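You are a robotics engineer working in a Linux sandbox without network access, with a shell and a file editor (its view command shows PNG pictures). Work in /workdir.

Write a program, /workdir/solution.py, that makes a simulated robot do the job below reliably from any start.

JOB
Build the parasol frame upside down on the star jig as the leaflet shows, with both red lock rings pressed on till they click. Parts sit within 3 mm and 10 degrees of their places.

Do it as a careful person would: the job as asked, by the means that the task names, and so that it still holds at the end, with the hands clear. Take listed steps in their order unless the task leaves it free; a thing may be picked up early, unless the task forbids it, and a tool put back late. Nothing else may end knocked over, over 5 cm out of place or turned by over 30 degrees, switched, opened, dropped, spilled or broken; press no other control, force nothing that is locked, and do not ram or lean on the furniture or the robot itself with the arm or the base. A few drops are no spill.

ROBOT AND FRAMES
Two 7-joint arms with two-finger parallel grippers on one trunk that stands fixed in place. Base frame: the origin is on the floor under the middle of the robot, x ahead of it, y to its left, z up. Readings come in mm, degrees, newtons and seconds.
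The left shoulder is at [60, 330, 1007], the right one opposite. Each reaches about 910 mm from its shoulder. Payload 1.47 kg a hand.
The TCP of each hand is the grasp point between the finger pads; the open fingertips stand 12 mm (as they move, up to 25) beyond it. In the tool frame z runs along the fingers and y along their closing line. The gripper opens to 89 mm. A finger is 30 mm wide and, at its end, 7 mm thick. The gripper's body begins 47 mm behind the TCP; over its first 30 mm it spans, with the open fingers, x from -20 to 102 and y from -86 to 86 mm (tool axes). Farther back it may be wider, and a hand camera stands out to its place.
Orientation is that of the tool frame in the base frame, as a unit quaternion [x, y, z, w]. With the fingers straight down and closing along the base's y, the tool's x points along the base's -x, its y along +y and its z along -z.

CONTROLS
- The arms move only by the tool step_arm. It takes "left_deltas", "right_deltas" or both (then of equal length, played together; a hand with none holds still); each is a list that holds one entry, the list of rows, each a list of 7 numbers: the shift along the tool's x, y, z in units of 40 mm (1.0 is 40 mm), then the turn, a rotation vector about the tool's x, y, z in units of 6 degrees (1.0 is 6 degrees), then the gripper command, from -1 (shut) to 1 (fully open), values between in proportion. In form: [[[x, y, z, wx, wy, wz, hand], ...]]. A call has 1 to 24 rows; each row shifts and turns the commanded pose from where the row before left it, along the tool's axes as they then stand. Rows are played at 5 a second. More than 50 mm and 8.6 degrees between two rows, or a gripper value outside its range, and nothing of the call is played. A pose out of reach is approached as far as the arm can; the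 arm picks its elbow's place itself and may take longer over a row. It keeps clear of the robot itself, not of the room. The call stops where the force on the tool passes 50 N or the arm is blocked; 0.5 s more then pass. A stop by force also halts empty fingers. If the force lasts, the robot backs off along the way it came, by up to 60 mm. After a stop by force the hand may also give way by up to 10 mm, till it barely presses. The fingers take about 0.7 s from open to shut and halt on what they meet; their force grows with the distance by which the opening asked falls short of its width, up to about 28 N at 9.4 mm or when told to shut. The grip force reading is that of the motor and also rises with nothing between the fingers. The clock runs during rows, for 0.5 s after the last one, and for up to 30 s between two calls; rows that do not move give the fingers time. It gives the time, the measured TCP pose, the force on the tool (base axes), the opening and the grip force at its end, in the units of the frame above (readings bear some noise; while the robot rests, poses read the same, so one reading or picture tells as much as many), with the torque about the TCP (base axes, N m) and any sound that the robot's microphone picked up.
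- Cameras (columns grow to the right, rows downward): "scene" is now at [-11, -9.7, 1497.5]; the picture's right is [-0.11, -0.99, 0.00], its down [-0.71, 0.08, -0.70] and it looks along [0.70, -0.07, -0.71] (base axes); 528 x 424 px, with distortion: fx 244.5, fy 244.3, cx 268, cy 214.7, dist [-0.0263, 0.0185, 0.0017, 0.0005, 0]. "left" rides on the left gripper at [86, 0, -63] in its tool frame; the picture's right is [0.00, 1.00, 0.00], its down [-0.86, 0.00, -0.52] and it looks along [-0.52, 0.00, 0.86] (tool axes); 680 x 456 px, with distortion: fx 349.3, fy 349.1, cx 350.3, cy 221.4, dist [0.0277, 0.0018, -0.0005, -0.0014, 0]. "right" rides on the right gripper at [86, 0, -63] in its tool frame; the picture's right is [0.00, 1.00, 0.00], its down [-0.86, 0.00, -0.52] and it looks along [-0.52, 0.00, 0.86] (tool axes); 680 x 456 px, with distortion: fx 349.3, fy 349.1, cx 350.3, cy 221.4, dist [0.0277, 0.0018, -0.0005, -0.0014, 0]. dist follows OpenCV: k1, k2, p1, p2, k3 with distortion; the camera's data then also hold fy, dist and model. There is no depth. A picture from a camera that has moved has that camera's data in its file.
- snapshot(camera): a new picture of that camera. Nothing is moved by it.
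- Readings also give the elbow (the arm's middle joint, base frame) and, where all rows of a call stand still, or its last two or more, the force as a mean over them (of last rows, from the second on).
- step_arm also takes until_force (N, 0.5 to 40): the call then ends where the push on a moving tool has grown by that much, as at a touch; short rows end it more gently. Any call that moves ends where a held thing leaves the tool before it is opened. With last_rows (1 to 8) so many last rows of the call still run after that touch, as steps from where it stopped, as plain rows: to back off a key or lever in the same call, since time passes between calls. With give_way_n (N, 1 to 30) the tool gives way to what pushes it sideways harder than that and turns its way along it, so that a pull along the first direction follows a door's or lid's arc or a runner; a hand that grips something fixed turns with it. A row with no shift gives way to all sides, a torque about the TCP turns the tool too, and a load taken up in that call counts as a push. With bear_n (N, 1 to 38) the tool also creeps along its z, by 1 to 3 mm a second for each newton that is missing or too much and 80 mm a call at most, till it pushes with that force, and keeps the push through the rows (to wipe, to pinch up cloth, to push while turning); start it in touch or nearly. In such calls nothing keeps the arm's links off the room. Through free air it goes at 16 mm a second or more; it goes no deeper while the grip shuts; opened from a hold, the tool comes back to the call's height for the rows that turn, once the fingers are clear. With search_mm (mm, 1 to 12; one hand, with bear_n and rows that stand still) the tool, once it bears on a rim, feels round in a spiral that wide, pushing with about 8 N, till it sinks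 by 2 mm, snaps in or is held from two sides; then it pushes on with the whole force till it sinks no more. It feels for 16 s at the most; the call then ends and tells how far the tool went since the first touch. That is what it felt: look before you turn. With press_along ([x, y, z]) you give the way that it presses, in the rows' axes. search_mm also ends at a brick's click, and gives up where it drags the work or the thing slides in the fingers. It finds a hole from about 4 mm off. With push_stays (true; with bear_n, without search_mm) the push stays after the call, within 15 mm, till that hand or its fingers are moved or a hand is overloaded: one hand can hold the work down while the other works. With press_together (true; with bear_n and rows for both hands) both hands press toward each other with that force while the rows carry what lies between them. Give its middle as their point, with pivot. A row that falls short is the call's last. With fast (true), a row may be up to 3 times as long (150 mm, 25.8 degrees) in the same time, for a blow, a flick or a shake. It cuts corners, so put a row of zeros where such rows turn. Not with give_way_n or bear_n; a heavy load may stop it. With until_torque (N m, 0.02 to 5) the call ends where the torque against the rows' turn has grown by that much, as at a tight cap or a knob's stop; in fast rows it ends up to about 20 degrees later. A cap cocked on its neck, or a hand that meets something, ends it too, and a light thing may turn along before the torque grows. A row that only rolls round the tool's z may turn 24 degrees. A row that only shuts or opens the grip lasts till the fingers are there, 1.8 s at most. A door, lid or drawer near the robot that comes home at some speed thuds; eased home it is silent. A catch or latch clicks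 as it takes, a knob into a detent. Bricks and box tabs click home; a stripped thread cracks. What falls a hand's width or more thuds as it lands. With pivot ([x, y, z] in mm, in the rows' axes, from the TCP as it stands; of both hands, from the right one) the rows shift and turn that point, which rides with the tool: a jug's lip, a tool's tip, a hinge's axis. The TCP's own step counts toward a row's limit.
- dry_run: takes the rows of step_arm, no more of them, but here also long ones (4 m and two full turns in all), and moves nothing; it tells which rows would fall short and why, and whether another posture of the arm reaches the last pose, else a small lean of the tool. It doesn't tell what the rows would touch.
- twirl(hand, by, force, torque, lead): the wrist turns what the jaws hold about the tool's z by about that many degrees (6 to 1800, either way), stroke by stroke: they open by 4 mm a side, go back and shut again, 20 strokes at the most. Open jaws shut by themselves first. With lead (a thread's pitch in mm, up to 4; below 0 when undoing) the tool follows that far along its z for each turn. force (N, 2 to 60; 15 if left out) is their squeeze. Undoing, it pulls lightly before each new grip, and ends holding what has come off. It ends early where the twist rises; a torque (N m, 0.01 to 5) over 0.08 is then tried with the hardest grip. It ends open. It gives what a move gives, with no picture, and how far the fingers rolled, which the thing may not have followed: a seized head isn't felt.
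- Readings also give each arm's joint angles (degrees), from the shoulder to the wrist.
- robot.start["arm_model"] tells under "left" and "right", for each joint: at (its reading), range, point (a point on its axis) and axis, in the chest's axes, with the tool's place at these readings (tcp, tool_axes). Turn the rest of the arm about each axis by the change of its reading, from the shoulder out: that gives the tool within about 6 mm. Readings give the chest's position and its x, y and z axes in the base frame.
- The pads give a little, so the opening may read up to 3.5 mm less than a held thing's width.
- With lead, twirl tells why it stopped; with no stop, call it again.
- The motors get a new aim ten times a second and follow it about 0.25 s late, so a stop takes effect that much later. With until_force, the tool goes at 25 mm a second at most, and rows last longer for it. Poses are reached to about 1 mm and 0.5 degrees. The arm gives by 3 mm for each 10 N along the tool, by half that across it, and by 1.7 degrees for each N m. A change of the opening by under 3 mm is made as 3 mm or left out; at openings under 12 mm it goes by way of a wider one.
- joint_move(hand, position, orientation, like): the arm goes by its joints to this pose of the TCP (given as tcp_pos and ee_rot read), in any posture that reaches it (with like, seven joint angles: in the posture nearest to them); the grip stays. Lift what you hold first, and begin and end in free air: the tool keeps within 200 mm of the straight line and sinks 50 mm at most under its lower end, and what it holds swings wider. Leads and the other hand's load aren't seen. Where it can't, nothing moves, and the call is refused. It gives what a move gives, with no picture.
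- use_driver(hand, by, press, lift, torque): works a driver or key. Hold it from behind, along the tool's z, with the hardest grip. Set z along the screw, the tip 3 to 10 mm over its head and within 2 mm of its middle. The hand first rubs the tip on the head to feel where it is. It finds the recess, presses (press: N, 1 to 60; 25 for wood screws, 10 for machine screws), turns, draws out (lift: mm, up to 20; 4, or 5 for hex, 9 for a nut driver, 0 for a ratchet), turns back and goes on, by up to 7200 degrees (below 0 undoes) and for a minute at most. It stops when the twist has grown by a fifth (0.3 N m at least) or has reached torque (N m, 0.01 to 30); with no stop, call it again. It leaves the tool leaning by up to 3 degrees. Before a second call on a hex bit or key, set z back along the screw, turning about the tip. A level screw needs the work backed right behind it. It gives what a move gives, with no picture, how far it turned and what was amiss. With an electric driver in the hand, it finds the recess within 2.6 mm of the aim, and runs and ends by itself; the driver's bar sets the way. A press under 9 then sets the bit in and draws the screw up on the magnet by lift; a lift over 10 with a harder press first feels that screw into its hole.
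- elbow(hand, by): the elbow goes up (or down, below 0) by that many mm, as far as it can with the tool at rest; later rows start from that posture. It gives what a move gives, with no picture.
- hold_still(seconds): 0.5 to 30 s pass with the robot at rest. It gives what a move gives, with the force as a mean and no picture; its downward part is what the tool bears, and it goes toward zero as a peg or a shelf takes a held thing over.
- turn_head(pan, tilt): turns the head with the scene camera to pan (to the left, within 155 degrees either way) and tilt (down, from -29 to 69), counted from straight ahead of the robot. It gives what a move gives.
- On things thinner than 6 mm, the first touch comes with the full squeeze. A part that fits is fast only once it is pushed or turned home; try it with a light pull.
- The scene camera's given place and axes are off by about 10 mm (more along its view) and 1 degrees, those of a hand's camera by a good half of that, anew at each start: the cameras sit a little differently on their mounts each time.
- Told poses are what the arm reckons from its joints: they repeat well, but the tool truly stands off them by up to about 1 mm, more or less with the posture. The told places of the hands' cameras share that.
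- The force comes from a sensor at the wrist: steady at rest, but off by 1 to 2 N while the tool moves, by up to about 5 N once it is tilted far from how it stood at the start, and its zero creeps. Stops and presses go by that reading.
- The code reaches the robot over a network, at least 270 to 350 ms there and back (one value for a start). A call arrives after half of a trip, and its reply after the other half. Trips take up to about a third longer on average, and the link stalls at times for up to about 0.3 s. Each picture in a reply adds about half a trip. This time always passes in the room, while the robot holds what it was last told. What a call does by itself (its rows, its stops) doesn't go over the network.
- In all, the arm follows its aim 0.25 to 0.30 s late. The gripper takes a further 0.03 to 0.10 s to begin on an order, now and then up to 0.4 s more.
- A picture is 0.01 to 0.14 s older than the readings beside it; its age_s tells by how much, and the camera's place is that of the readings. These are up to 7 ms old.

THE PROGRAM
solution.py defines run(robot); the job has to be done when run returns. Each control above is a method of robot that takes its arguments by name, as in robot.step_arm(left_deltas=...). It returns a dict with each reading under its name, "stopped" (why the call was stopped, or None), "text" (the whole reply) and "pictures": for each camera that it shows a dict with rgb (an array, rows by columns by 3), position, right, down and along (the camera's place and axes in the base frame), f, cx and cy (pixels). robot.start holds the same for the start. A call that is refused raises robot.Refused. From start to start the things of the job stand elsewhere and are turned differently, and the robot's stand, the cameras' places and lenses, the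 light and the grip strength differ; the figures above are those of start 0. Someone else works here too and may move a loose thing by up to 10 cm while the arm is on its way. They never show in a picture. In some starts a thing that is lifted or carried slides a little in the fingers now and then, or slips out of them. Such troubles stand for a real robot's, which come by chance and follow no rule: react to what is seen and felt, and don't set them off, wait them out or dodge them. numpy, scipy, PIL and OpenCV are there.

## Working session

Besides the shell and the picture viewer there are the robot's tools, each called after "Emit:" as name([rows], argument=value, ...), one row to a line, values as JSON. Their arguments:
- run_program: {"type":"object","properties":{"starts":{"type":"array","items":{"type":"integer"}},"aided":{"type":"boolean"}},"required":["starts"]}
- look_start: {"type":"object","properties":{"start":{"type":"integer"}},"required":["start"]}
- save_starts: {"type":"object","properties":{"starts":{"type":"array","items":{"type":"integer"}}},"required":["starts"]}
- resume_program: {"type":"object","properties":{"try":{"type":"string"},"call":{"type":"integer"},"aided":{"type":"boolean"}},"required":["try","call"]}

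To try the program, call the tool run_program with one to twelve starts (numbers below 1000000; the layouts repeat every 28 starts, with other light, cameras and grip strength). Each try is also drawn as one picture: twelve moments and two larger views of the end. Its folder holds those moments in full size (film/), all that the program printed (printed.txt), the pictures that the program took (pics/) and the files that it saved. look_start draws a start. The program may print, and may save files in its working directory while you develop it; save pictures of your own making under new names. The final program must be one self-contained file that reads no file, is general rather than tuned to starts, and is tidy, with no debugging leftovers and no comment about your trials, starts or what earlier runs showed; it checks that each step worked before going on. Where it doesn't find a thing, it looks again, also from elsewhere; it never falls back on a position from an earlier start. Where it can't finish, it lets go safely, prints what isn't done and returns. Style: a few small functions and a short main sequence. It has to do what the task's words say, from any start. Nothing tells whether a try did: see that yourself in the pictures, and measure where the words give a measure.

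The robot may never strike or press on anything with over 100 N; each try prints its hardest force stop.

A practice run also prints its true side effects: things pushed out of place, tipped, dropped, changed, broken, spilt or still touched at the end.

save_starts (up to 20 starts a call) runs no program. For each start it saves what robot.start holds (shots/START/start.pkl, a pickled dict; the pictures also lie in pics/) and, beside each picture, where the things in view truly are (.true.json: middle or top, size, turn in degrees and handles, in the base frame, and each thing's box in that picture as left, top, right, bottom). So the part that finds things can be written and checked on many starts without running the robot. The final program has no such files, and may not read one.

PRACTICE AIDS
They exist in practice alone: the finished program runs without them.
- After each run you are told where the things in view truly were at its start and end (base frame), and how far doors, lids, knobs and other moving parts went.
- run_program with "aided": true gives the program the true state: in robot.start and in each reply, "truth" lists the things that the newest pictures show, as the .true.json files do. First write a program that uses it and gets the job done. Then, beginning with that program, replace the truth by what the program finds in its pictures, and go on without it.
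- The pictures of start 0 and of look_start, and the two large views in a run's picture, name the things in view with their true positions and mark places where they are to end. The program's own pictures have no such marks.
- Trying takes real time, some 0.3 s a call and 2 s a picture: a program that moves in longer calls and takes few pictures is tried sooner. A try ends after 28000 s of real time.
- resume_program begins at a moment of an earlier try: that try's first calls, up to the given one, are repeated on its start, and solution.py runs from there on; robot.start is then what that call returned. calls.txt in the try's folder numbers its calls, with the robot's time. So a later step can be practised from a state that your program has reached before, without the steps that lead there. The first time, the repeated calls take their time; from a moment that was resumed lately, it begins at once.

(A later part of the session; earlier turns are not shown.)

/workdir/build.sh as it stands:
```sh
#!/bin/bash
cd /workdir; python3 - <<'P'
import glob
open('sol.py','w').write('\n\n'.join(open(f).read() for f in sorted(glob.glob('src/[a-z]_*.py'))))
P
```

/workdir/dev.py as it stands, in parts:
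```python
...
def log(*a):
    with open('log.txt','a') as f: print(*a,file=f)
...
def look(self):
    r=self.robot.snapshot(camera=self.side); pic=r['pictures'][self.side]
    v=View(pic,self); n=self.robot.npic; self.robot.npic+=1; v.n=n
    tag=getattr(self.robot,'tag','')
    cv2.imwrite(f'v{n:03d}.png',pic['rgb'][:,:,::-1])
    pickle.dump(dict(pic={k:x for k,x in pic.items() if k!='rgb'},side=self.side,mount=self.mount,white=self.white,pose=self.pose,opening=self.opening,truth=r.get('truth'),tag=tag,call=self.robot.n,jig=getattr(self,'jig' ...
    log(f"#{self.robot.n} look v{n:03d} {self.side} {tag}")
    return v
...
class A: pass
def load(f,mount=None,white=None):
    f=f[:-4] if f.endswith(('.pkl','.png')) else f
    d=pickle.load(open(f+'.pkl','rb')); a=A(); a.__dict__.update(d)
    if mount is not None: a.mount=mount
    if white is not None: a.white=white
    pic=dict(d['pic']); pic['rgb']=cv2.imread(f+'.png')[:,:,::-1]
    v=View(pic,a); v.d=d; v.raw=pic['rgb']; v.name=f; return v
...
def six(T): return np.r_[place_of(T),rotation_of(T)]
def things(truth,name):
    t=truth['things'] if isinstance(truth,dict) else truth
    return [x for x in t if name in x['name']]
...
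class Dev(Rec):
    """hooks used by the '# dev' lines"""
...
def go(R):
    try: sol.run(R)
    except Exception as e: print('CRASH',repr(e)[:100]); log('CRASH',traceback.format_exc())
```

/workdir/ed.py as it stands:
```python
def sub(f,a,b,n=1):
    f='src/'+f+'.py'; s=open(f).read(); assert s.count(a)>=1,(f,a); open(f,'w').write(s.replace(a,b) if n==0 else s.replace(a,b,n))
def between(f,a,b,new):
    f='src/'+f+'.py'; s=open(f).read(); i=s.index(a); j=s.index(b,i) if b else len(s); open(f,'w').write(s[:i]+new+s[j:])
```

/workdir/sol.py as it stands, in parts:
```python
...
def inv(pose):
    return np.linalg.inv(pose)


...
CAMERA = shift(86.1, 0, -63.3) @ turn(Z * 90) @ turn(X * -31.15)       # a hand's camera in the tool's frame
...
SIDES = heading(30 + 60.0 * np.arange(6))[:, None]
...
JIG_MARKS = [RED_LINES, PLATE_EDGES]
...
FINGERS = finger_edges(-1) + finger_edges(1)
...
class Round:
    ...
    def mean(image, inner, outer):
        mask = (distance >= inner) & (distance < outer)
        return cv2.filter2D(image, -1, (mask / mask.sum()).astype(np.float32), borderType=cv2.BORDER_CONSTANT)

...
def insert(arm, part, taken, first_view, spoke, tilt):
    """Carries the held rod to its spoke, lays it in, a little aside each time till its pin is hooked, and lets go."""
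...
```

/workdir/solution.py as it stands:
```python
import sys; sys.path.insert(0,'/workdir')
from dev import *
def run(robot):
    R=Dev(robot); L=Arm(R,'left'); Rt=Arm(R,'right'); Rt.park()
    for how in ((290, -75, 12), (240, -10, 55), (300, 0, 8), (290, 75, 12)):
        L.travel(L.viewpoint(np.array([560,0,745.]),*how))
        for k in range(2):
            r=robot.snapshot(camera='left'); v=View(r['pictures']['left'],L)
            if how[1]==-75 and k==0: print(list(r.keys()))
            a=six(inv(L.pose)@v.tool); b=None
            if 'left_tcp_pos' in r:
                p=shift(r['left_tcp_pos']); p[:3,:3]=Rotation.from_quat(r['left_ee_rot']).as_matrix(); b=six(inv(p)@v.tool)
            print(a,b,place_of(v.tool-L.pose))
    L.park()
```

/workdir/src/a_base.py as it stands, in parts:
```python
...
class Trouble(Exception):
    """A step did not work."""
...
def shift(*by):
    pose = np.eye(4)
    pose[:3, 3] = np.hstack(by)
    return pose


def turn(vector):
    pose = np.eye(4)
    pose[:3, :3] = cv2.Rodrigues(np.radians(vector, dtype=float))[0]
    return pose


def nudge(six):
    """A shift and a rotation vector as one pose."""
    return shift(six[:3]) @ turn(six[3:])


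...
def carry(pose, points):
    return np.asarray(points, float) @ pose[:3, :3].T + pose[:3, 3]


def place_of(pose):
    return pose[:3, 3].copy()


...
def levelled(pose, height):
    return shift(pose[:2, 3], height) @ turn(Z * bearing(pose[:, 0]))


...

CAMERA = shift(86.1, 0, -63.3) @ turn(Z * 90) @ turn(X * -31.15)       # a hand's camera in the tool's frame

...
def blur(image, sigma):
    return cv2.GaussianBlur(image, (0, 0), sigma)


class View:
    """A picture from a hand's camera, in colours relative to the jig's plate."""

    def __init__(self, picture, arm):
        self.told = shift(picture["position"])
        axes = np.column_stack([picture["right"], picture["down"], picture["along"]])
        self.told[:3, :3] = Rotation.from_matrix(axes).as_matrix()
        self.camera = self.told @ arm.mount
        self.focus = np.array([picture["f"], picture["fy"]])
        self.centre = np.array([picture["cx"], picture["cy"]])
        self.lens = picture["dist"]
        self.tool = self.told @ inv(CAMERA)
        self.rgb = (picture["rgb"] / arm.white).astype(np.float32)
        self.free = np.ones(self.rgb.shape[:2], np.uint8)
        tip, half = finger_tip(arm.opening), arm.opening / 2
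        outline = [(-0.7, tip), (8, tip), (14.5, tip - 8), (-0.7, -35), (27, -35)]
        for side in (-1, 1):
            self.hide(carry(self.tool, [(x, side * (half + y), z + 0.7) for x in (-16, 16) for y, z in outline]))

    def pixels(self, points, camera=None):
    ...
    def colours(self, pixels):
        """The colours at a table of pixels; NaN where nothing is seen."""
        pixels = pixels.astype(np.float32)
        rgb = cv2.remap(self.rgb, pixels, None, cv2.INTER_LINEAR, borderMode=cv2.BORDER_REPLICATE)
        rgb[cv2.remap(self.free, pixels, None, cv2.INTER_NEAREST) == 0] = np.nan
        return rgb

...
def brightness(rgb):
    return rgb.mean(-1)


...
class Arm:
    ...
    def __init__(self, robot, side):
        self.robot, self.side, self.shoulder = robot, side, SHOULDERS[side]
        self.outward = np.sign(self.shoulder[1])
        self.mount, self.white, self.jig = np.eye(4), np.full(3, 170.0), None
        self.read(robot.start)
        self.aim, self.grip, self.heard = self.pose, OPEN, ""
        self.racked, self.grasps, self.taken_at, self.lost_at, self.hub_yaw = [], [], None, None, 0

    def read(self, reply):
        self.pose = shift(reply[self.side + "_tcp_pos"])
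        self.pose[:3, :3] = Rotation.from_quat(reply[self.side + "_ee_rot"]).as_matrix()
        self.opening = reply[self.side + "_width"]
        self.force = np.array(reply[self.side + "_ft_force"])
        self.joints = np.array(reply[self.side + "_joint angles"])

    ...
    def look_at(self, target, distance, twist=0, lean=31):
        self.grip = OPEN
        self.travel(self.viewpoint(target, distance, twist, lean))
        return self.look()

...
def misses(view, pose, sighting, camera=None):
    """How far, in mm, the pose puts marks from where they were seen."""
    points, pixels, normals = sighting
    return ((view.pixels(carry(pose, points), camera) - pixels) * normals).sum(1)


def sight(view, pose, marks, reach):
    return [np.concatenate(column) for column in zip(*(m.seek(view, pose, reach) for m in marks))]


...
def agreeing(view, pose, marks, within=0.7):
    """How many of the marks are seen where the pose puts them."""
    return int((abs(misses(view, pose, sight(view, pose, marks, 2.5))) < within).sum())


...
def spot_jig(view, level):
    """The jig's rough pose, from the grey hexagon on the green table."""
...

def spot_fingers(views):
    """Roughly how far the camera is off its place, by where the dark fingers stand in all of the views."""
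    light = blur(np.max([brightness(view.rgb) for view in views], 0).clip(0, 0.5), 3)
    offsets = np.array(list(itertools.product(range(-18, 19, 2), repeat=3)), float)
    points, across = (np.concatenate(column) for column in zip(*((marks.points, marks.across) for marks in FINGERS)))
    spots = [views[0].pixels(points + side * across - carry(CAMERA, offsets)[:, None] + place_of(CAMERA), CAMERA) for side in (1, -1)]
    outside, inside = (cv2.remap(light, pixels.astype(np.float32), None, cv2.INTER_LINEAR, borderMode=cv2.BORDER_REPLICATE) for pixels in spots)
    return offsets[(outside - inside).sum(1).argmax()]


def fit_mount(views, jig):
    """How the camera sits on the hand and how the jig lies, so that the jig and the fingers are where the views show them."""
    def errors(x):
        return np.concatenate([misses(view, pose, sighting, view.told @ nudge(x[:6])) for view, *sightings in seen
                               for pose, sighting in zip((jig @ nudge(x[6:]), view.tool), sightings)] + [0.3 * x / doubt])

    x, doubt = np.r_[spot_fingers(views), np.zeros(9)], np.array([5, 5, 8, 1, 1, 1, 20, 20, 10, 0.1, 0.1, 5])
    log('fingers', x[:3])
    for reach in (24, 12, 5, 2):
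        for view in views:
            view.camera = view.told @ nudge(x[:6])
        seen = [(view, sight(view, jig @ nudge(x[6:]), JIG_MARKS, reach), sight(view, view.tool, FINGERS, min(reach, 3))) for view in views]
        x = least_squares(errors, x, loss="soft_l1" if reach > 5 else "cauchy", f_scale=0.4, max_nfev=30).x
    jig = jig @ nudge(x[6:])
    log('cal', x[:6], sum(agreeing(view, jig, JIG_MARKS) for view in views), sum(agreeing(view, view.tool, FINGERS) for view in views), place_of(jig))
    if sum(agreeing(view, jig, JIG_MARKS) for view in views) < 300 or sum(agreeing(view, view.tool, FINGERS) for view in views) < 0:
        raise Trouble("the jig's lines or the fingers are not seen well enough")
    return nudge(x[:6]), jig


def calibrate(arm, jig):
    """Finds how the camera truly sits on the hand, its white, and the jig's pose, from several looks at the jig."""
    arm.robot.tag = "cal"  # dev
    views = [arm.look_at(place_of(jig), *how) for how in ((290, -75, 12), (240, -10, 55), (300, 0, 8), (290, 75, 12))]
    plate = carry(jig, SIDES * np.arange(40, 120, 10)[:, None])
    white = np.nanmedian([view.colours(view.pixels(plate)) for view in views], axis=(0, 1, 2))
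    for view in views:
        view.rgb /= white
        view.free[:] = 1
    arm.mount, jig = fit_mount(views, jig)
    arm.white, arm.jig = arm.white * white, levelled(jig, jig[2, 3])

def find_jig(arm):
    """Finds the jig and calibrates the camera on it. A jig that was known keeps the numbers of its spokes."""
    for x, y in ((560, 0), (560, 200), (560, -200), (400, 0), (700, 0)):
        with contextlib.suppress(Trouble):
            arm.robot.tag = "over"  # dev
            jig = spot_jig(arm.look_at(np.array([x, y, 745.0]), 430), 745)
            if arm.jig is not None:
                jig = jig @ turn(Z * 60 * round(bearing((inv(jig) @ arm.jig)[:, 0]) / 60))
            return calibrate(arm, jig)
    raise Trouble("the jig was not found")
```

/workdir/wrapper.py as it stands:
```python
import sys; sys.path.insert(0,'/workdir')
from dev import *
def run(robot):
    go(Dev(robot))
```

Emit:
run_program(starts=[53], aided=true)

```text
start 53: the program ran to its end; ended at 35 s after 16 calls; force stops 0; side effects: none; picture: runs/041_start53/film.png
truly, at the start (base frame, mm): star jig middle [615.0, -15.0, 797.0], turned -90.0 degrees; wide notch middle [450.0, 236.0, 750.0], turned 180.0 degrees; wide runner middle [539.0, -412.0, 758.0], turned 107.0 degrees; curved rib middle [625.0, 340.0, 785.0], turned 0.0 degrees; silver stretcher middle [654.0, -220.0, 761.0], turned -3.0 degrees; curved rib middle [625.0, 314.0, 785.0], turned 0.0 degrees; silver stretcher middle [653.0, -246.0, 761.0], turned -3.0 degrees; curved rib middle [625.0, 288.0, 785.0], turned 0.0 degrees; silver stretcher middle [651.0, -272.0, 761.0], turned -3.0 degrees; curved rib middle [625.0, 262.0, 785.0], turned 0.0 degrees; silver stretcher middle [650.0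, -298.0, 761.0], turned -3.0 degrees; curved rib middle [625.0, 236.0, 785.0], turned 0.0 degrees; silver stretcher middle [649.0, -324.0, 761.0], turned -3.0 degrees; curved rib middle [625.0, 210.0, 785.0], turned 0.0 degrees; silver stretcher middle [648.0, -350.0, 761.0], turned -3.0 degrees; red lock ring middle [458.0, 373.0, 744.0], turned 43.0 degrees
truly, at the end (base frame, mm): star jig middle [615.0, -15.0, 797.0], turned -90.0 degrees; wide notch middle [450.0, 236.0, 750.0], turned 180.0 degrees; wide runner middle [539.0, -412.0, 758.0], turned 107.0 degrees; curved rib middle [625.0, 340.0, 785.0], turned 0.0 degrees; silver stretcher middle [654.0, -220.0, 761.0], turned -3.0 degrees; curved rib middle [625.0, 314.0, 785.0], turned 0.0 degrees; silver stretcher middle [653.0, -246.0, 761.0], turned -3.0 degrees; curved rib middle [625.0, 288.0, 785.0], turned 0.0 degrees; silver stretcher middle [651.0, -272.0, 761.0], turned -3.0 degrees; curved rib middle [625.0, 262.0, 785.0], turned 0.0 degrees; silver stretcher middle [650.0, -298.0, 761.0], turned -3.0 degrees; curved rib middle [625.0, 236.0, 785.0], turned 0.0 degrees; silver stretcher middle [649.0, -324.0, 761.0], turned -3.0 degrees; curved rib middle [625.0, 210.0, 785.0], turned 0.0 degrees; silver stretcher middle [648.0, -350.0, 761.0], turned -3.0 degrees; red lock ring middle [458.0, 373.0, 744.0], turned 43.0 degrees
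['stopped', 'text', 'taken', 'truth', 'pictures']
[ 4.56  0.41  2.9  -0.05  0.07 -0.06] None [-1.37 -4.51 -2.68]
[ 4.47  0.43  2.79 -0.05  0.07 -0.06] None [-1.37 -4.41 -2.58]
[ 4.39  0.21  2.42  0.04 -0.02 -0.03] None [ 3.18 -3.25  2.11]
[ 4.44  0.28  2.3   0.04 -0.02 -0.05] None [ 3.07 -3.28  2.21]
[ 3.89  0.45  2.74 -0.05  0.03  0.  ] None [ 3.28 -2.71 -2.18]
[ 3.91  0.45  2.66 -0.05  0.04  0.  ] None [ 3.29 -2.72 -2.1 ]
[ 3.97 -0.    2.61  0.05  0.05 -0.01] None [ 3.41  2.34 -2.35]
[ 3.97 -0.03  2.71  0.06  0.05 -0.01] None [ 3.4   2.34 -2.45]
```

```bash
cd /workdir && cp wrapper.py solution.py && python3 - <<'E'
from ed import *
sub('a_base','''CAMERA = shift(86.1, 0, -63.3) @ turn(Z * 90) @ turn(X * -31.15)       # a hand's camera in the tool's frame''','''CAMERA = shift(86.1, 0, -63.3) @ turn(Z * 90) @ turn(X * -31.15)       # about where a hand's camera is, in the tool's frame''')
sub('a_base','''    """A picture from a hand's camera, in colours relative to the jig's plate."""
''','''    """A picture from a hand's camera, in colours relative to the jig's plate.

    told is the camera's pose as the robot gives it, and camera its true pose.
    """
''')
sub('a_base','''        self.tool = self.told @ inv(CAMERA)
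''','''        self.tool, self.reading = self.told @ inv(arm.camera), arm.pose
''')
sub('a_base','''        self.mount, self.white, self.jig = np.eye(4), np.full(3, 170.0), None''','''        self.camera, self.mount, self.white, self.jig = CAMERA, np.eye(4), np.full(3, 170.0), None''')
between('a_base','def spot_fingers(views):','def find_jig(arm):','''def spot_fingers(views):
    """Roughly how far the camera is off its told place, by where the dark fingers stand in all of the views."""
    light = blur(np.max([brightness(view.rgb) for view in views], 0).clip(0, 0.5), 3)
    offsets = np.array(list(itertools.product(range(-18, 19, 2), repeat=3)), float)
    points, across = (np.concatenate(column) for column in zip(*((marks.points, marks.across) for marks in FINGERS)))

    def light_beside(side):
        seen = carry(inv(views[0].told) @ views[0].tool, points + side * across) - offsets[:, None]
        return cv2.remap(light, views[0].pixels(seen, np.eye(4)).astype(np.float32), None, cv2.INTER_LINEAR, borderMode=cv2.BORDER_REPLICATE)

    return offsets[(light_beside(1) - light_beside(-1)).sum(1).argmax()]


def fit_mount(views, jig):
    """How the camera is off its told pose and how the jig lies, so that the jig and the fingers are where the views show them."""
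    def errors(x):
        return np.concatenate([misses(view, pose, sighting, view.told @ nudge(x[:6])) for view, *sightings in seen
                               for pose, sighting in zip((jig @ nudge(x[6:]), view.tool), sightings)] + [0.3 * x / doubt])

    x, doubt = np.r_[spot_fingers(views), np.zeros(9)], np.array([5, 5, 8, 1, 1, 1, 20, 20, 10, 0.1, 0.1, 5])
    log('fingers', x[:3])
    for reach in (24, 12, 5, 2):
        for view in views:
            view.camera = view.told @ nudge(x[:6])
        seen = [(view, sight(view, jig @ nudge(x[6:]), JIG_MARKS, reach), sight(view, view.tool, FINGERS, min(reach, 3))) for view in views]
        x = least_squares(errors, x, loss="soft_l1", f_scale=0.4, max_nfev=30).x
    return nudge(x[:6]), jig @ nudge(x[6:])


def calibrate(arm, jig):
    """Finds how the camera sits on the hand, its white, and the jig's pose, from several looks at the jig."""
    arm.robot.tag = "cal"  # dev
    views = [arm.look_at(place_of(jig), *how) for how in ((290, -75, 12), (240, -10, 55), (300, 0, 8), (290, 75, 12))]
    camera = shift(np.mean([place_of(inv(view.reading) @ view.told - CAMERA) for view in views], 0)) @ CAMERA
    plate = carry(jig, SIDES * np.arange(40, 120, 10)[:, None])
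    white = np.nanmedian([view.colours(view.pixels(plate)) for view in views], axis=(0, 1, 2))
    for view in views:
        view.rgb, view.tool, view.free[:] = view.rgb / white, view.told @ inv(camera), 1
    mount, jig = fit_mount(views, jig)
    log('cal', six(mount), sum(agreeing(view, jig, JIG_MARKS) for view in views), sum(agreeing(view, view.tool, FINGERS) for view in views), place_of(jig), place_of(camera - CAMERA))
    if sum(agreeing(view, jig, JIG_MARKS) for view in views) < 300 or sum(agreeing(view, view.tool, FINGERS) for view in views) < 50:
        raise Trouble("the jig's lines or the fingers are not seen well enough")
    arm.camera, arm.mount, arm.white, arm.jig = camera, mount, arm.white * white, levelled(jig, jig[2, 3])


''')
s=open('dev.py').read()
s=s.replace("side=self.side,mount=self.mount,","side=self.side,camera=self.camera,mount=self.mount,")
s=s.replace("a=A(); a.__dict__.update(d)","a=A(); a.camera=CAMERA; a.__dict__.update(d)")
open('dev.py','w').write(s)
E
cat ed.py; ./build.sh; cat > t_cal3.py <<'E'
from dev import *
out=[]; sol.log=lambda *x: out.append(x)
for run in sorted(sum((glob.glob('runs/'+r+'*') for r in sys.argv[1:]),[])):
    fs=sorted(glob.glob(run+'/v[0-9]*.pkl')); D=[pickle.load(open(f,'rb')) for f in fs]
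    for i,d in enumerate(D[:-1]):
        if d['tag']=='cal' and D[i+1]['tag']!='cal' and D[i-4]['tag']=='over':
            vs=[load(f) for f in fs[i-3:i+1]]; it=iter(vs)
            a=A(); a.robot=A(); a.look_at=lambda *x: next(it); a.white=vs[0].d['white']
            jig=spot_jig(load(fs[i-4]),745); out.clear(); t=time.time()
            try: calibrate(a,jig)
            except Trouble as e: print(run,e,out); continue
            tj=things(d['truth'],'jig')[0]['centre'] if d['truth'] else [0,0,0]
            print(run[5:],d['side'][0],'new',six(a.mount).round(1),'d',(six(a.mount)-six(D[i+1]['mount']))[:3].round(1),out[1][2:4],(place_of(a.jig)-[*tj[:2],745.8]).round(1),out[1][5].round(1))
E
python3 t_cal3.py 040 034 031 026 025
```

```text
def sub(f,a,b,n=1):
    f='src/'+f+'.py'; s=open(f).read(); assert s.count(a)>=1,(f,a); open(f,'w').write(s.replace(a,b) if n==0 else s.replace(a,b,n))
def between(f,a,b,new):
    f='src/'+f+'.py'; s=open(f).read(); i=s.index(a); j=s.index(b,i) if b else len(s); open(f,'w').write(s[:i]+new+s[j:])
025_start0 l new [ 2.3 -0.6  0.2 -0.3  0.6  0.3] d [ 0.  -0.1  0. ] (743, 119) [-0.1  0.3 -0. ] [-0.2 -0.3 -0.1]
025_start0 r new [ 4.5 -0.2 13.  -0.4  0.5  0.1] d [ 0.  -0.2  0.1] (693, 108) [ 1.  -0.1  0.7] [ 0.   0.  -0.2]
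025_start10 l new [ 2.1 -2.  -7.7 -0.4 -0.  -0.2] d [0.4 0.1 0. ] (711, 122) [ 0.9 -0.8  1.3] [0.4 0.3 0.3]
025_start10 r new [ 2.6 -1.9  9.8 -0.1 -0.1  0.4] d [ 0.1 -0.1  0.1] (725, 107) [0.2 0.2 0.4] [0.1 0.3 0.1]
026_start1 l new [ 2.   4.4  2.  -0.2  0.5  0. ] d [-0.3  0.1  0. ] (736, 120) [ 0.1  0.1 -0.4] [ 0.2 -0.2  0.2]
026_start1 r new [-2.7 -3.7 -1.2  0.5  0.1 -0.7] d [-0.2 -0.  -0. ] (694, 115) [0.7 0.9 0.3] [0.1 0.  0.1]
026_start1 r new [-2.6 -3.9 -1.4  0.5  0.1 -0.7] d [ 0.1 -0.1 -0.3] (704, 116) [0.1 1.  0.4] [ 0.1 -0.1  0. ]
026_start1 r new [-2.4 -3.9 -1.1  0.5  0.  -0.7] d [ 0.1 -0.2 -0.1] (710, 115) [0.9 0.4 0.1] [ 0.1 -0.2 -0.1]
026_start1 r new [-2.4 -3.9 -1.1  0.5  0.1 -0.7] d [ 0.  -0.1 -0. ] (699, 115) [1.  0.4 0.4] [ 0.1 -0.3 -0.1]
026_start1 r new [-2.7 -3.7 -1.3  0.5  0.1 -0.7] d [-0.2 -0.1  0. ] (678, 116) [0.5 0.4 0.5] [0.2 0.  0.2]
026_start11 l new [-0.9 -1.4  5.4  0.6 -0.3  0.4] d [-0.2 -0.   0. ] (752, 103) [ 0.  -0.3  0.6] [ 0.3 -0.1  0.2]
026_start11 r new [-2.8  0.5 -7.9 -0.5 -0.1  0.3] d [-0.  -0.1  0.1] (703, 122) [-0.1  0.2  0.7] [ 0.1 -0.1 -0. ]
026_start12 l new [-0.3  5.9 11.3 -0.1  0.2 -0.2] d [ 0.1  0.  -0.1] (746, 115) [-0.4  0.1  0.4] [-0.2  0.2 -0.2]
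026_start13 l new [1.2 6.9 4.5 0.  0.3 0. ] d [-0.   0.1 -0.1] (748, 125) [ 0.2 -0.2  0.1] [ 0.2 -0.1  0.4]
026_start13 r new [-3.9 -2.3 -2.6  0.5 -0.3 -0.5] d [ 0.1 -0.1  0. ] (713, 117) [ 0.7 -0.9  0.6] [ 0.2 -0.1  0.1]
026_start14 l new [-6.3 -1.2 -7.  -0.  -0.1  0.3] d [ 1.  -0.1 -0. ] (650, 123) [0.2 0.6 0. ] [-0.1  0.3  0.1]
026_start14 r new [ 0.1  0.1  8.7 -0.2  0.4  0.6] d [-0.   0.   0.1] (729, 113) [ 0.1 -0.5  0.7] [ 0.1  0.2 -0.1]
026_start15 l new [-4.1 -4.3 -2.  -0.3 -0.2  0.2] d [-0.1 -0.1 -0. ] (756, 112) [0.1 0.7 0.7] [-0.1 -0.2 -0.1]
026_start3 l new [ 0.8 -1.  -2.4  0.5 -0.   0. ] d [ 0.1 -0.1  0.1] (755, 112) [-0.6  0.3  0.4] [-0.   0.1 -0.1]
026_start4 l new [  0.4   4.6 -14.5  -0.5  -0.    0.2] d [ 0.2 -0.2  0. ] (744, 118) [-0.1  0.5  0.1] [-0.2  0.2 -0.1]
026_start5 l new [ 0.4  0.9 -3.6  0.2  0.7 -0.2] d [ 1.1  0.7 -0.4] (716, 71) [ 0.9 -1.2 -1.3] [ 0.  -0.2 -0. ]
026_start5 l new [ 0.7  1.3 -4.7  0.   0.6 -0.2] d [-0.1 -0.   0. ] (736, 108) [ 0.9 -0.7  0.2] [ 0.1 -0.   0.2]
026_start5 r new [-1.3 -2.7 -5.1  0.1  0.4 -0. ] d [-0.3 -0.1 -0.1] (703, 101) [0.  0.4 0.4] [0.2 0.2 0.1]
026_start7 l new [ 2.8  3.1 -1.3 -0.1  0.3  0.1] d [-0. -0. -0.] (743, 117) [-0.4 -0.4  0.7] [-0.2  0.2  0.1]
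026_start8 l new [-2.3 -2.2 -1.3 -0.2  0.3 -0.3] d [-0. -0.  0.] (746, 114) [-0.8 -0.5  0.4] [0.1 0.3 0.1]
026_start9 l new [-9.   1.6  1.3 -1.1 -0.3 -0.3] d [-0.3  0.  -0. ] (738, 124) [0.3 1.1 0.5] [ 0.  -0.2  0.4]
031_start12 l new [ 0.1  6.1 11.1 -0.1  0.1 -0.2] d [ 0.3 -0.   0. ] (746, 116) [-0.2  0.3  0.6] [-0.1 -0.   0. ]
031_start12 r new [-0.1 -5.9  1.3 -0.3  0.2 -0. ] d [-0.2 -0.1  0. ] (740, 107) [-0.6  0.2  0.7] [-0.1 -0.  -0.3]
031_start3 l new [ 0.4 -1.2 -2.4  0.4  0.   0. ] d [ 0.  -0.2  0.1] (754, 112) [-0.6  0.3  0.4] [-0.1  0.4 -0.1]
031_start3 r new [-5.1 -1.2  2.5 -0.3 -0.2  0.2] d [-0.2 -0.   0. ] (722, 115) [-0.   0.2  0.8] [ 0.   0.1 -0.2]
031_start4 l new [  0.3   4.7 -14.7  -0.5   0.    0.2] d [-0.1 -0.1 -0. ] (748, 117) [-0.1  0.5  0.3] [-0.2  0.2  0. ]
031_start4 r new [ 1.8  4.8 -6.3  0.3 -0.3 -0.2] d [ 0.1 -0.1 -0. ] (665, 123) [ 0.2  0.7 -0.1] [ 0.1 -0.  -0.3]
031_start9 l new [-9.2  1.5  1.4 -1.1 -0.3 -0.3] d [-0.2 -0.  -0.1] (744, 124) [0.4 1.1 0.4] [ 0.  -0.1  0.2]
034_start18 l new [ 0.7 -5.2  2.   0.3  0.3  0.3] d [-0.2  0.5 -0.1] (757, 109) [0.7 0.3 0.4] [0.4 0.1 0.3]
034_start18 r new [ 5.3 -5.   6.2 -0.1  0.8  0.5] d [-0.2  0.3 -0. ] (685, 107) [0.2 0.1 0.6] [0.3 0.1 0. ]
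034_start23 l new [ 6.3  3.9 -6.1 -0.4  0.1  0. ] d [-0.1 -0.  -0. ] (732, 125) [-1.1 -1.   0.5] [-0.1  0.1 -0. ]
034_start23 r new [-6.1 -1.   8.7 -0.2  0.   0.7] d [-0.3 -0.   0.1] (691, 109) [-0.3 -0.3  0.5] [ 0.1  0.2 -0.2]
034_start27 l new [-1.2 -0.4 -8.4 -0.2  0.6  0.1] d [-0.7  0.3 -0.5] (635, 123) [-0.3  0.7  0.9] [0.2 0.5 0.3]
034_start27 r new [-1.8 -2.  -4.5 -0.3  0.5 -0.3] d [-0.5  0.1  0.1] (657, 123) [-0.3 -0.6 -1. ] [ 0.1  0.3 -0.1]
034_start9 l new [-9.   1.6  1.4 -1.1 -0.3 -0.3] d [ 0.4  0.2 -0. ] (745, 125) [0.3 1.1 0.4] [ 0.1 -0.3  0.1]
034_start9 r new [ 4.6 -2.   3.5 -0.2 -0.2  0.2] d [ 0.1  0.2 -0. ] (719, 115) [-0.2  0.8  0.8] [ 0.2 -0.1  0.1]
040_start30 l new [ 0.1 -6.9  4.9  0.8 -0.2  0.5] d [-0.5  0.3 -0. ] (764, 99) [ 0.5 -0.1  0.3] [0.2 0.4 0.1]
040_start30 r new [-6.8  8.7 -6.8 -0.2 -0.2 -0.3] d [0.2 1.  0.1] (690, 127) [ 0.3 -0.4  0.1] [1.7 0.1 0.8]
040_start35 l new [ 3.4  4.1  4.5 -0.2 -0.3  0.2] d [-0.4  0.4 -0.1] (742, 118) [2.2 0.4 0.9] [0.3 0.3 0.3]
040_start35 r new [-0.1  4.6  9.   0.1  0.2  0.4] d [-0.1  0.3  0. ] (677, 114) [-0.2  0.3 -0.1] [ 0.3  0.1 -0.1]
040_start44 l new [-3.1 -5.1 -1.1 -0.3  0.2  0.5] d [ 0.1 -0.3  0.1] (687, 113) [-0.1  0.2  1.4] [-0.2  0.  -0.2]
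040_start44 r new [ 5.3  5.5 -0.9  0.2 -0.2  0.2] d [ 0.6 -0.2  0.3] (702, 105) [-0.9 -0.6  1.5] [ 0.1 -0.  -0. ]
040_start45 l new [ -1.6   7.5 -14.1  -0.2   0.2  -0.2] d [-0.2  1.  -0. ] (749, 124) [-0.4  0.1  0.1] [0.7 0.2 0.4]
040_start45 r new [-3.3  0.7  0.4 -0.1  0.1 -0.2] d [-0.4  0.1  0.1] (674, 123) [ 1.7 -0.7  0. ] [ 0.2  0.3 -0.1]
040_start51 l new [-5.1  0.8  9.4 -0.   0.   0.2] d [-0.7 -0.2  0.2] (633, 113) [-0.9 -0.2 -0.7] [-0.3  0.3  0. ]
040_start51 r new [ 4.5 -1.1 -6.6 -0.4  0.3  0.1] d [-0.1 -0.1 -0.2] (576, 125) [ 0.1 -0.7 -1.4] [ 0.   0.1 -0.1]
040_start53 l new [-3.4 11.5  2.3 -0.6  0.1  0.1] d [-2.3  0.2  0.1] (674, 124) [-1.1  0.5  0.5] [4.1 0.1 2.5]
```

```bash
cd /workdir && grep CHECK runs/040_start30/log.txt runs/040_start35/log.txt; cat > solution.py <<'E'
import sys; sys.path.insert(0,'/workdir')
from dev import *
def run(robot):
    R=Dev(robot); R.ck='040_start35/stretcher6'; R.first=18; go(R)
E
```

```text
runs/040_start30/log.txt:CHECK notch 46
runs/040_start30/log.txt:CHECK rib6 235
runs/040_start30/log.txt:CHECK lockingthenotch 278
runs/040_start30/log.txt:CHECK runner 415
runs/040_start30/log.txt:CHECK stretcher6 595
runs/040_start35/log.txt:CHECK notch 47
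runs/040_start35/log.txt:CHECK rib6 242
runs/040_start35/log.txt:CHECK lockingthenotch 285
runs/040_start35/log.txt:CHECK runner 325
runs/040_start35/log.txt:CHECK stretcher6 485
```

Emit:
resume_program(try="040_start35", call=485, aided=true)

```text
start 35: the program ran to its end; ended at 1103 s after 51 calls; force stops 0; side effects: none; picture: runs/042_start35/film.png
truly, at the start (base frame, mm): star jig middle [615.0, -65.0, 797.0], turned -90.0 degrees; wide notch middle [451.0, 327.0, 750.0], turned -169.0 degrees; wide runner middle [534.0, -463.0, 758.0], turned 72.0 degrees; curved rib middle [622.0, 269.0, 785.0], turned -3.0 degrees; silver stretcher middle [633.0, -272.0, 761.0], turned 2.0 degrees; curved rib middle [621.0, 243.0, 785.0], turned -3.0 degrees; silver stretcher middle [634.0, -298.0, 761.0], turned 2.0 degrees; curved rib middle [619.0, 217.0, 785.0], turned -3.0 degrees; silver stretcher middle [635.0, -324.0, 761.0], turned 2.0 degrees; curved rib middle [618.0, 191.0, 785.0], turned -3.0 degrees; silver stretcher middle [636.0, -350.0, 761.0], turned 2.0 degrees; curved rib middle [616.0, 165.0, 785.0], turned -3.0 degrees; silver stretcher middle [637.0, -376.0, 761.0], turned 2.0 degrees; curved rib middle [615.0, 139.0, 785.0], turned -3.0 degrees; silver stretcher middle [638.0, -402.0, 761.0], turned 2.0 degrees; red lock ring middle [626.0, 252.0, 753.0], turned -141.0 degrees
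truly, at the end (base frame, mm): star jig middle [615.0, -65.0, 797.0], turned -90.0 degrees; wide notch middle [615.0, -65.0, 770.0], turned 90.0 degrees; wide runner middle [615.0, -65.0, 826.0], turned 151.0 degrees; curved rib middle [690.0, -107.0, 793.0], turned -30.0 degrees; silver stretcher middle [657.0, -41.0, 800.0], turned 30.0 degrees; curved rib middle [615.0, -150.0, 792.0], turned -90.0 degrees; silver stretcher middle [615.0, -17.0, 800.0], turned 90.0 degrees; curved rib middle [542.0, -107.0, 792.0], turned -150.0 degrees; silver stretcher middle [573.0, -41.0, 800.0], turned 150.0 degrees; curved rib middle [541.0, -23.0, 792.0], turned 150.0 degrees; silver stretcher middle [573.0, -90.0, 800.0], turned -150.0 degrees; curved rib middle [616.0, 20.0, 792.0], turned 90.0 degrees; silver stretcher middle [615.0, -114.0, 800.0], turned -90.0 degrees; curved rib middle [689.0, -22.0, 793.0], turned 30.0 degrees; silver stretcher middle [658.0, -89.0, 800.0], turned -29.0 degrees; red lock ring middle [615.0, -65.0, 775.0], turned -138.0 degrees
```

```bash
cd /workdir && grep -v "^#" runs/042_start35/log.txt | cut -c1-170; cat > solution.py <<'E'
import sys; sys.path.insert(0,'/workdir')
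from dev import *
def run(robot):
    R=Dev(robot); R.ck='040_start30/lockingthenotch'; R.first=10; R.last_step=11; go(R)
E
```

```text
examine [ 488.69 -301.03  746.34   -0.3   -27.31    9.61] 27.27931678111569 0.025644762
pre [ 2.28 -0.7  -0.   -0.    0.    1.43] 0.07685791
in_hand [ 0.34 -0.12  1.38 -0.13 -0.63  0.  ] 0.101232685
in_hand [ 0.14 -0.05  0.18 -0.39 -1.94 -0.  ] 0.1060457
thread 0 4.5486548498256 [607.5 -68.8 846.5] [-0.7 -0.7  0.9]
on_post [ 0.49  0.46 72.83 -0.   -0.   -3.88] 0.24522536
RES ring on the runner [([615.0, -65.0, 775.0], -138.0, 0, [771.0, 779.0])] hubs [0, 2]
snap True [-2.7 -1.4 17. ]
```

Emit:
resume_program(try="040_start30", call=278, aided=true)

```text
start 30: the program ran to its end; ended at 664 s after 45 calls; force stops 0; side effects: none; picture: runs/043_start30/film.png
truly, at the start (base frame, mm): star jig middle [665.0, 35.0, 797.0], turned -90.0 degrees; wide notch middle [541.0, 420.0, 752.0], turned 38.0 degrees; wide runner middle [489.0, -316.0, 758.0], turned 72.0 degrees; curved rib middle [671.0, 380.0, 785.0], turned -2.0 degrees; silver stretcher middle [726.0, -193.0, 761.0], turned 9.0 degrees; curved rib middle [670.0, 354.0, 785.0], turned -2.0 degrees; silver stretcher middle [729.0, -219.0, 761.0], turned 9.0 degrees; curved rib middle [670.0, 328.0, 785.0], turned -2.0 degrees; curved rib middle [669.0, 302.0, 785.0], turned -2.0 degrees; curved rib middle [668.0, 276.0, 785.0], turned -2.0 degrees; curved rib middle [667.0, 250.0, 785.0], turned -2.0 degrees; silver stretcher middle [745.0, -322.0, 761.0], turned 9.0 degrees; red lock ring middle [528.0, 307.0, 753.0], turned 149.0 degrees; red lock ring middle [527.0, -164.0, 744.0], turned 164.0 degrees
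truly, at the end (base frame, mm): star jig middle [665.0, 35.0, 797.0], turned -90.0 degrees; wide notch middle [665.0, 36.0, 770.0], turned -30.0 degrees; wide runner middle [665.0, 35.0, 826.0], turned 30.0 degrees; curved rib middle [738.0, -8.0, 792.0], turned -30.0 degrees; curved rib middle [665.0, -50.0, 792.0], turned -90.0 degrees; curved rib middle [591.0, -7.0, 792.0], turned -150.0 degrees; curved rib middle [591.0, 78.0, 792.0], turned 150.0 degrees; curved rib middle [665.0, 121.0, 793.0], turned 90.0 degrees; curved rib middle [739.0, 78.0, 792.0], turned 30.0 degrees; red lock ring middle [665.0, 36.0, 775.0], turned 130.0 degrees; red lock ring middle [527.0, -164.0, 744.0], turned 164.0 degrees; curved rib holder middle [638.0, 315.0, 775.0], turned -92.0 degrees
```

```bash
cd /workdir && grep -v "^#" runs/043_start30/log.txt | cut -c1-170; cp wrapper.py solution.py
```

```text
fingers [-8.  8. -8.]
cal [-7.    8.36 -6.69 -0.22 -0.18 -0.29] 689 125 [665.34  34.69 745.8 ] [1.49 0.2  0.75]
examine [ 489.04 -316.35  740.79    0.85    0.78   11.1 ] 1.150030747794302 0.1432243
pre [-0.03 -0.33  0.    0.    0.    0.16] 0.0869576
in_hand [-0.07 -0.23  1.98  0.06 -0.04  0.33] 0.20176739
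in_hand [ 0.22  0.13 -0.97  0.18 -0.11  0.2 ] 0.10956058
thread 0 0 [659.8  31.3 847.2] [-1.8 -0.9  5.6]
on_post [ 0.46 -0.08 61.51 -0.   -0.    0.22] 0.21162155
RES runner [([665.0, 35.0, 826.0], 30.0, 0, [808.0, 844.0])] hubs [0, 0]
CHECK runner 321
```

Emit:
run_program(starts=[53,71,75,76], aided=true)

```text
start 53: the program ran to its end; ended at 1286 s after 631 calls; force stops 0; side effects: none; picture: runs/044_start53/film.png
truly, at the start (base frame, mm): star jig middle [615.0, -15.0, 797.0], turned -90.0 degrees; wide notch middle [450.0, 236.0, 750.0], turned 180.0 degrees; wide runner middle [539.0, -412.0, 758.0], turned 107.0 degrees; curved rib middle [625.0, 340.0, 785.0], turned 0.0 degrees; silver stretcher middle [654.0, -220.0, 761.0], turned -3.0 degrees; curved rib middle [625.0, 314.0, 785.0], turned 0.0 degrees; silver stretcher middle [653.0, -246.0, 761.0], turned -3.0 degrees; curved rib middle [625.0, 288.0, 785.0], turned 0.0 degrees; silver stretcher middle [651.0, -272.0, 761.0], turned -3.0 degrees; curved rib middle [625.0, 262.0, 785.0], turned 0.0 degrees; silver stretcher middle [650.0, -298.0, 761.0], turned -3.0 degrees; curved rib middle [625.0, 236.0, 785.0], turned 0.0 degrees; silver stretcher middle [649.0, -324.0, 761.0], turned -3.0 degrees; curved rib middle [625.0, 210.0, 785.0], turned 0.0 degrees; silver stretcher middle [648.0, -350.0, 761.0], turned -3.0 degrees; red lock ring middle [458.0, 373.0, 744.0], turned 43.0 degrees
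truly, at the end (base frame, mm): star jig middle [615.0, -15.0, 797.0], turned -90.0 degrees; wide notch middle [615.0, -15.0, 770.0], turned 91.0 degrees; wide runner middle [615.0, -15.0, 826.0], turned 89.0 degrees; curved rib middle [689.0, -57.0, 793.0], turned -30.0 degrees; silver stretcher middle [657.0, 10.0, 800.0], turned 30.0 degrees; curved rib middle [615.0, -100.0, 793.0], turned -90.0 degrees; silver stretcher middle [614.0, 34.0, 800.0], turned 90.0 degrees; curved rib middle [541.0, -58.0, 792.0], turned -150.0 degrees; silver stretcher middle [573.0, 9.0, 800.0], turned 150.0 degrees; curved rib middle [541.0, 28.0, 792.0], turned 150.0 degrees; silver stretcher middle [573.0, -39.0, 800.0], turned -150.0 degrees; curved rib middle [614.0, 70.0, 792.0], turned 90.0 degrees; silver stretcher middle [614.0, -64.0, 800.0], turned -90.0 degrees; curved rib middle [688.0, 28.0, 792.0], turned 30.0 degrees; silver stretcher middle [657.0, -40.0, 800.0], turned -30.0 degrees; red lock ring middle [615.0, -15.0, 775.0], turned 71.0 degrees

start 71: the program ran to its end; ended at 1167 s after 578 calls; force stops 0; side effects: none; picture: runs/044_start71/film.png
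truly, at the start (base frame, mm): star jig middle [565.0, 35.0, 797.0], turned -90.0 degrees; wide notch middle [398.0, 410.0, 753.0], turned 95.0 degrees; wide runner middle [474.0, -370.0, 758.0], turned 72.0 degrees; curved rib middle [566.0, 409.0, 785.0], turned 0.0 degrees; silver stretcher middle [570.0, -176.0, 761.0], turned -2.0 degrees; curved rib middle [566.0, 383.0, 785.0], turned 0.0 degrees; silver stretcher middle [569.0, -202.0, 761.0], turned -2.0 degrees; curved rib middle [566.0, 357.0, 785.0], turned 0.0 degrees; silver stretcher middle [567.0, -228.0, 761.0], turned -2.0 degrees; curved rib middle [566.0, 331.0, 785.0], turned 0.0 degrees; silver stretcher middle [566.0, -254.0, 761.0], turned -2.0 degrees; curved rib middle [567.0, 305.0, 785.0], turned 0.0 degrees; silver stretcher middle [565.0, -280.0, 761.0], turned -2.0 degrees; curved rib middle [567.0, 279.0, 785.0], turned 0.0 degrees; silver stretcher middle [564.0, -306.0, 761.0], turned -2.0 degrees; red lock ring middle [441.0, 303.0, 753.0], turned -90.0 degrees
truly, at the end (base frame, mm): star jig middle [565.0, 35.0, 797.0], turned -90.0 degrees; wide notch middle [566.0, 35.0, 770.0], turned -90.0 degrees; wide runner middle [565.0, 35.0, 826.0], turned 30.0 degrees; curved rib middle [639.0, -7.0, 793.0], turned -30.0 degrees; silver stretcher middle [607.0, 59.0, 800.0], turned 30.0 degrees; curved rib middle [566.0, -50.0, 792.0], turned -90.0 degrees; silver stretcher middle [565.0, 84.0, 800.0], turned 90.0 degrees; curved rib middle [492.0, -7.0, 792.0], turned -150.0 degrees; silver stretcher middle [523.0, 60.0, 800.0], turned 151.0 degrees; curved rib middle [492.0, 77.0, 792.0], turned 150.0 degrees; silver stretcher middle [523.0, 11.0, 800.0], turned -150.0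 degrees; curved rib middle [565.0, 120.0, 792.0], turned 90.0 degrees; silver stretcher middle [566.0, -13.0, 800.0], turned -89.0 degrees; curved rib middle [639.0, 78.0, 793.0], turned 30.0 degrees; silver stretcher middle [607.0, 11.0, 800.0], turned -30.0 degrees; red lock ring middle [566.0, 35.0, 775.0], turned -161.0 degrees
lock ring: the right arm did not get to [559.  32. 894.]
lock ring: the right arm did not get to [559.  31. 894.]
lock ring: it did not click
Stopped at lock ring: no attempt worked. Not done: locking the runner

start 75: the program ran to its end; ended at 1074 s after 520 calls; force stops 0; side effects: none; picture: runs/044_start75/film.png
truly, at the start (base frame, mm): star jig middle [565.0, 85.0, 797.0], turned -90.0 degrees; wide notch middle [416.0, 428.0, 756.0], turned 106.0 degrees; wide runner middle [438.0, -192.0, 767.0], turned 87.0 degrees; curved rib middle [578.0, 430.0, 785.0], turned -4.0 degrees; silver stretcher middle [539.0, -136.0, 761.0], turned 3.0 degrees; curved rib middle [576.0, 404.0, 785.0], turned -4.0 degrees; silver stretcher middle [541.0, -162.0, 761.0], turned 3.0 degrees; curved rib middle [574.0, 378.0, 785.0], turned -4.0 degrees; silver stretcher middle [542.0, -188.0, 761.0], turned 3.0 degrees; curved rib middle [572.0, 352.0, 785.0], turned -4.0 degrees; silver stretcher middle [543.0, -214.0, 761.0], turned 3.0 degrees; curved rib middle [570.0, 326.0, 785.0], turned -4.0 degrees; silver stretcher middle [545.0, -240.0, 761.0], turned 3.0 degrees; curved rib middle [568.0, 300.0, 785.0], turned -4.0 degrees; silver stretcher middle [546.0, -266.0, 761.0], turned 3.0 degrees; red lock ring middle [573.0, 320.0, 753.0], turned 12.0 degrees
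truly, at the end (base frame, mm): star jig middle [565.0, 85.0, 797.0], turned -90.0 degrees; wide notch middle [565.0, 85.0, 770.0], turned -91.0 degrees; wide runner middle [565.0, 85.0, 826.0], turned 30.0 degrees; curved rib middle [639.0, 42.0, 792.0], turned -30.0 degrees; silver stretcher middle [607.0, 109.0, 800.0], turned 30.0 degrees; curved rib middle [565.0, -1.0, 793.0], turned -90.0 degrees; silver stretcher middle [565.0, 133.0, 800.0], turned 90.0 degrees; curved rib middle [491.0, 42.0, 792.0], turned -150.0 degrees; silver stretcher middle [523.0, 109.0, 800.0], turned 150.0 degrees; curved rib middle [491.0, 127.0, 792.0], turned 150.0 degrees; silver stretcher middle [523.0, 61.0, 800.0], turned -150.0 degrees; curved rib middle [565.0, 170.0, 792.0], turned 90.0 degrees; silver stretcher middle [565.0, 36.0, 800.0], turned -90.0 degrees; curved rib middle [638.0, 128.0, 792.0], turned 30.0 degrees; red lock ring middle [565.0, 85.0, 775.0], turned -4.0 degrees; red lock ring middle [565.0, 85.0, 823.0], turned -165.0 degrees
notch: the left arm did not get to [493. 120. 867.]

start 76: the program ran to its end; ended at 1100 s after 557 calls; force stops 0; side effects: none; picture: runs/044_start76/film.png
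truly, at the start (base frame, mm): star jig middle [615.0, -65.0, 797.0], turned -90.0 degrees; wide notch middle [450.0, 261.0, 750.0], turned -73.0 degrees; wide runner middle [452.0, -343.0, 762.0], turned -87.0 degrees; curved rib middle [625.0, 290.0, 785.0], turned 0.0 degrees; silver stretcher middle [622.0, -295.0, 761.0], turned -12.0 degrees; curved rib middle [625.0, 264.0, 785.0], turned 0.0 degrees; silver stretcher middle [616.0, -320.0, 761.0], turned -12.0 degrees; curved rib middle [625.0, 238.0, 785.0], turned 0.0 degrees; silver stretcher middle [611.0, -346.0, 761.0], turned -12.0 degrees; curved rib middle [625.0, 212.0, 785.0], turned 0.0 degrees; silver stretcher middle [605.0, -371.0, 761.0], turned -12.0 degrees; curved rib middle [625.0, 186.0, 785.0], turned 0.0 degrees; silver stretcher middle [600.0, -396.0, 761.0], turned -12.0 degrees; curved rib middle [625.0, 160.0, 785.0], turned 0.0 degrees; silver stretcher middle [594.0, -422.0, 761.0], turned -12.0 degrees; red lock ring middle [616.0, 182.0, 753.0], turned -128.0 degrees
truly, at the end (base frame, mm): star jig middle [615.0, -65.0, 797.0], turned -90.0 degrees; wide notch middle [616.0, -65.0, 770.0], turned -29.0 degrees; wide runner middle [615.0, -65.0, 826.0], turned 151.0 degrees; curved rib middle [689.0, -108.0, 793.0], turned -30.0 degrees; silver stretcher middle [657.0, -41.0, 800.0], turned 30.0 degrees; curved rib middle [615.0, -151.0, 793.0], turned -90.0 degrees; silver stretcher middle [615.0, -16.0, 800.0], turned 90.0 degrees; curved rib middle [542.0, -108.0, 792.0], turned -150.0 degrees; silver stretcher middle [573.0, -41.0, 800.0], turned 150.0 degrees; curved rib middle [541.0, -23.0, 792.0], turned 150.0 degrees; silver stretcher middle [573.0, -89.0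, 800.0], turned -150.0 degrees; curved rib middle [615.0, 20.0, 792.0], turned 90.0 degrees; silver stretcher middle [615.0, -114.0, 800.0], turned -90.0 degrees; curved rib middle [689.0, -22.0, 792.0], turned 30.0 degrees; red lock ring middle [616.0, -65.0, 775.0], turned -138.0 degrees; red lock ring middle [615.0, -65.0, 823.0], turned -156.0 degrees
ring: the fingers are empty
```

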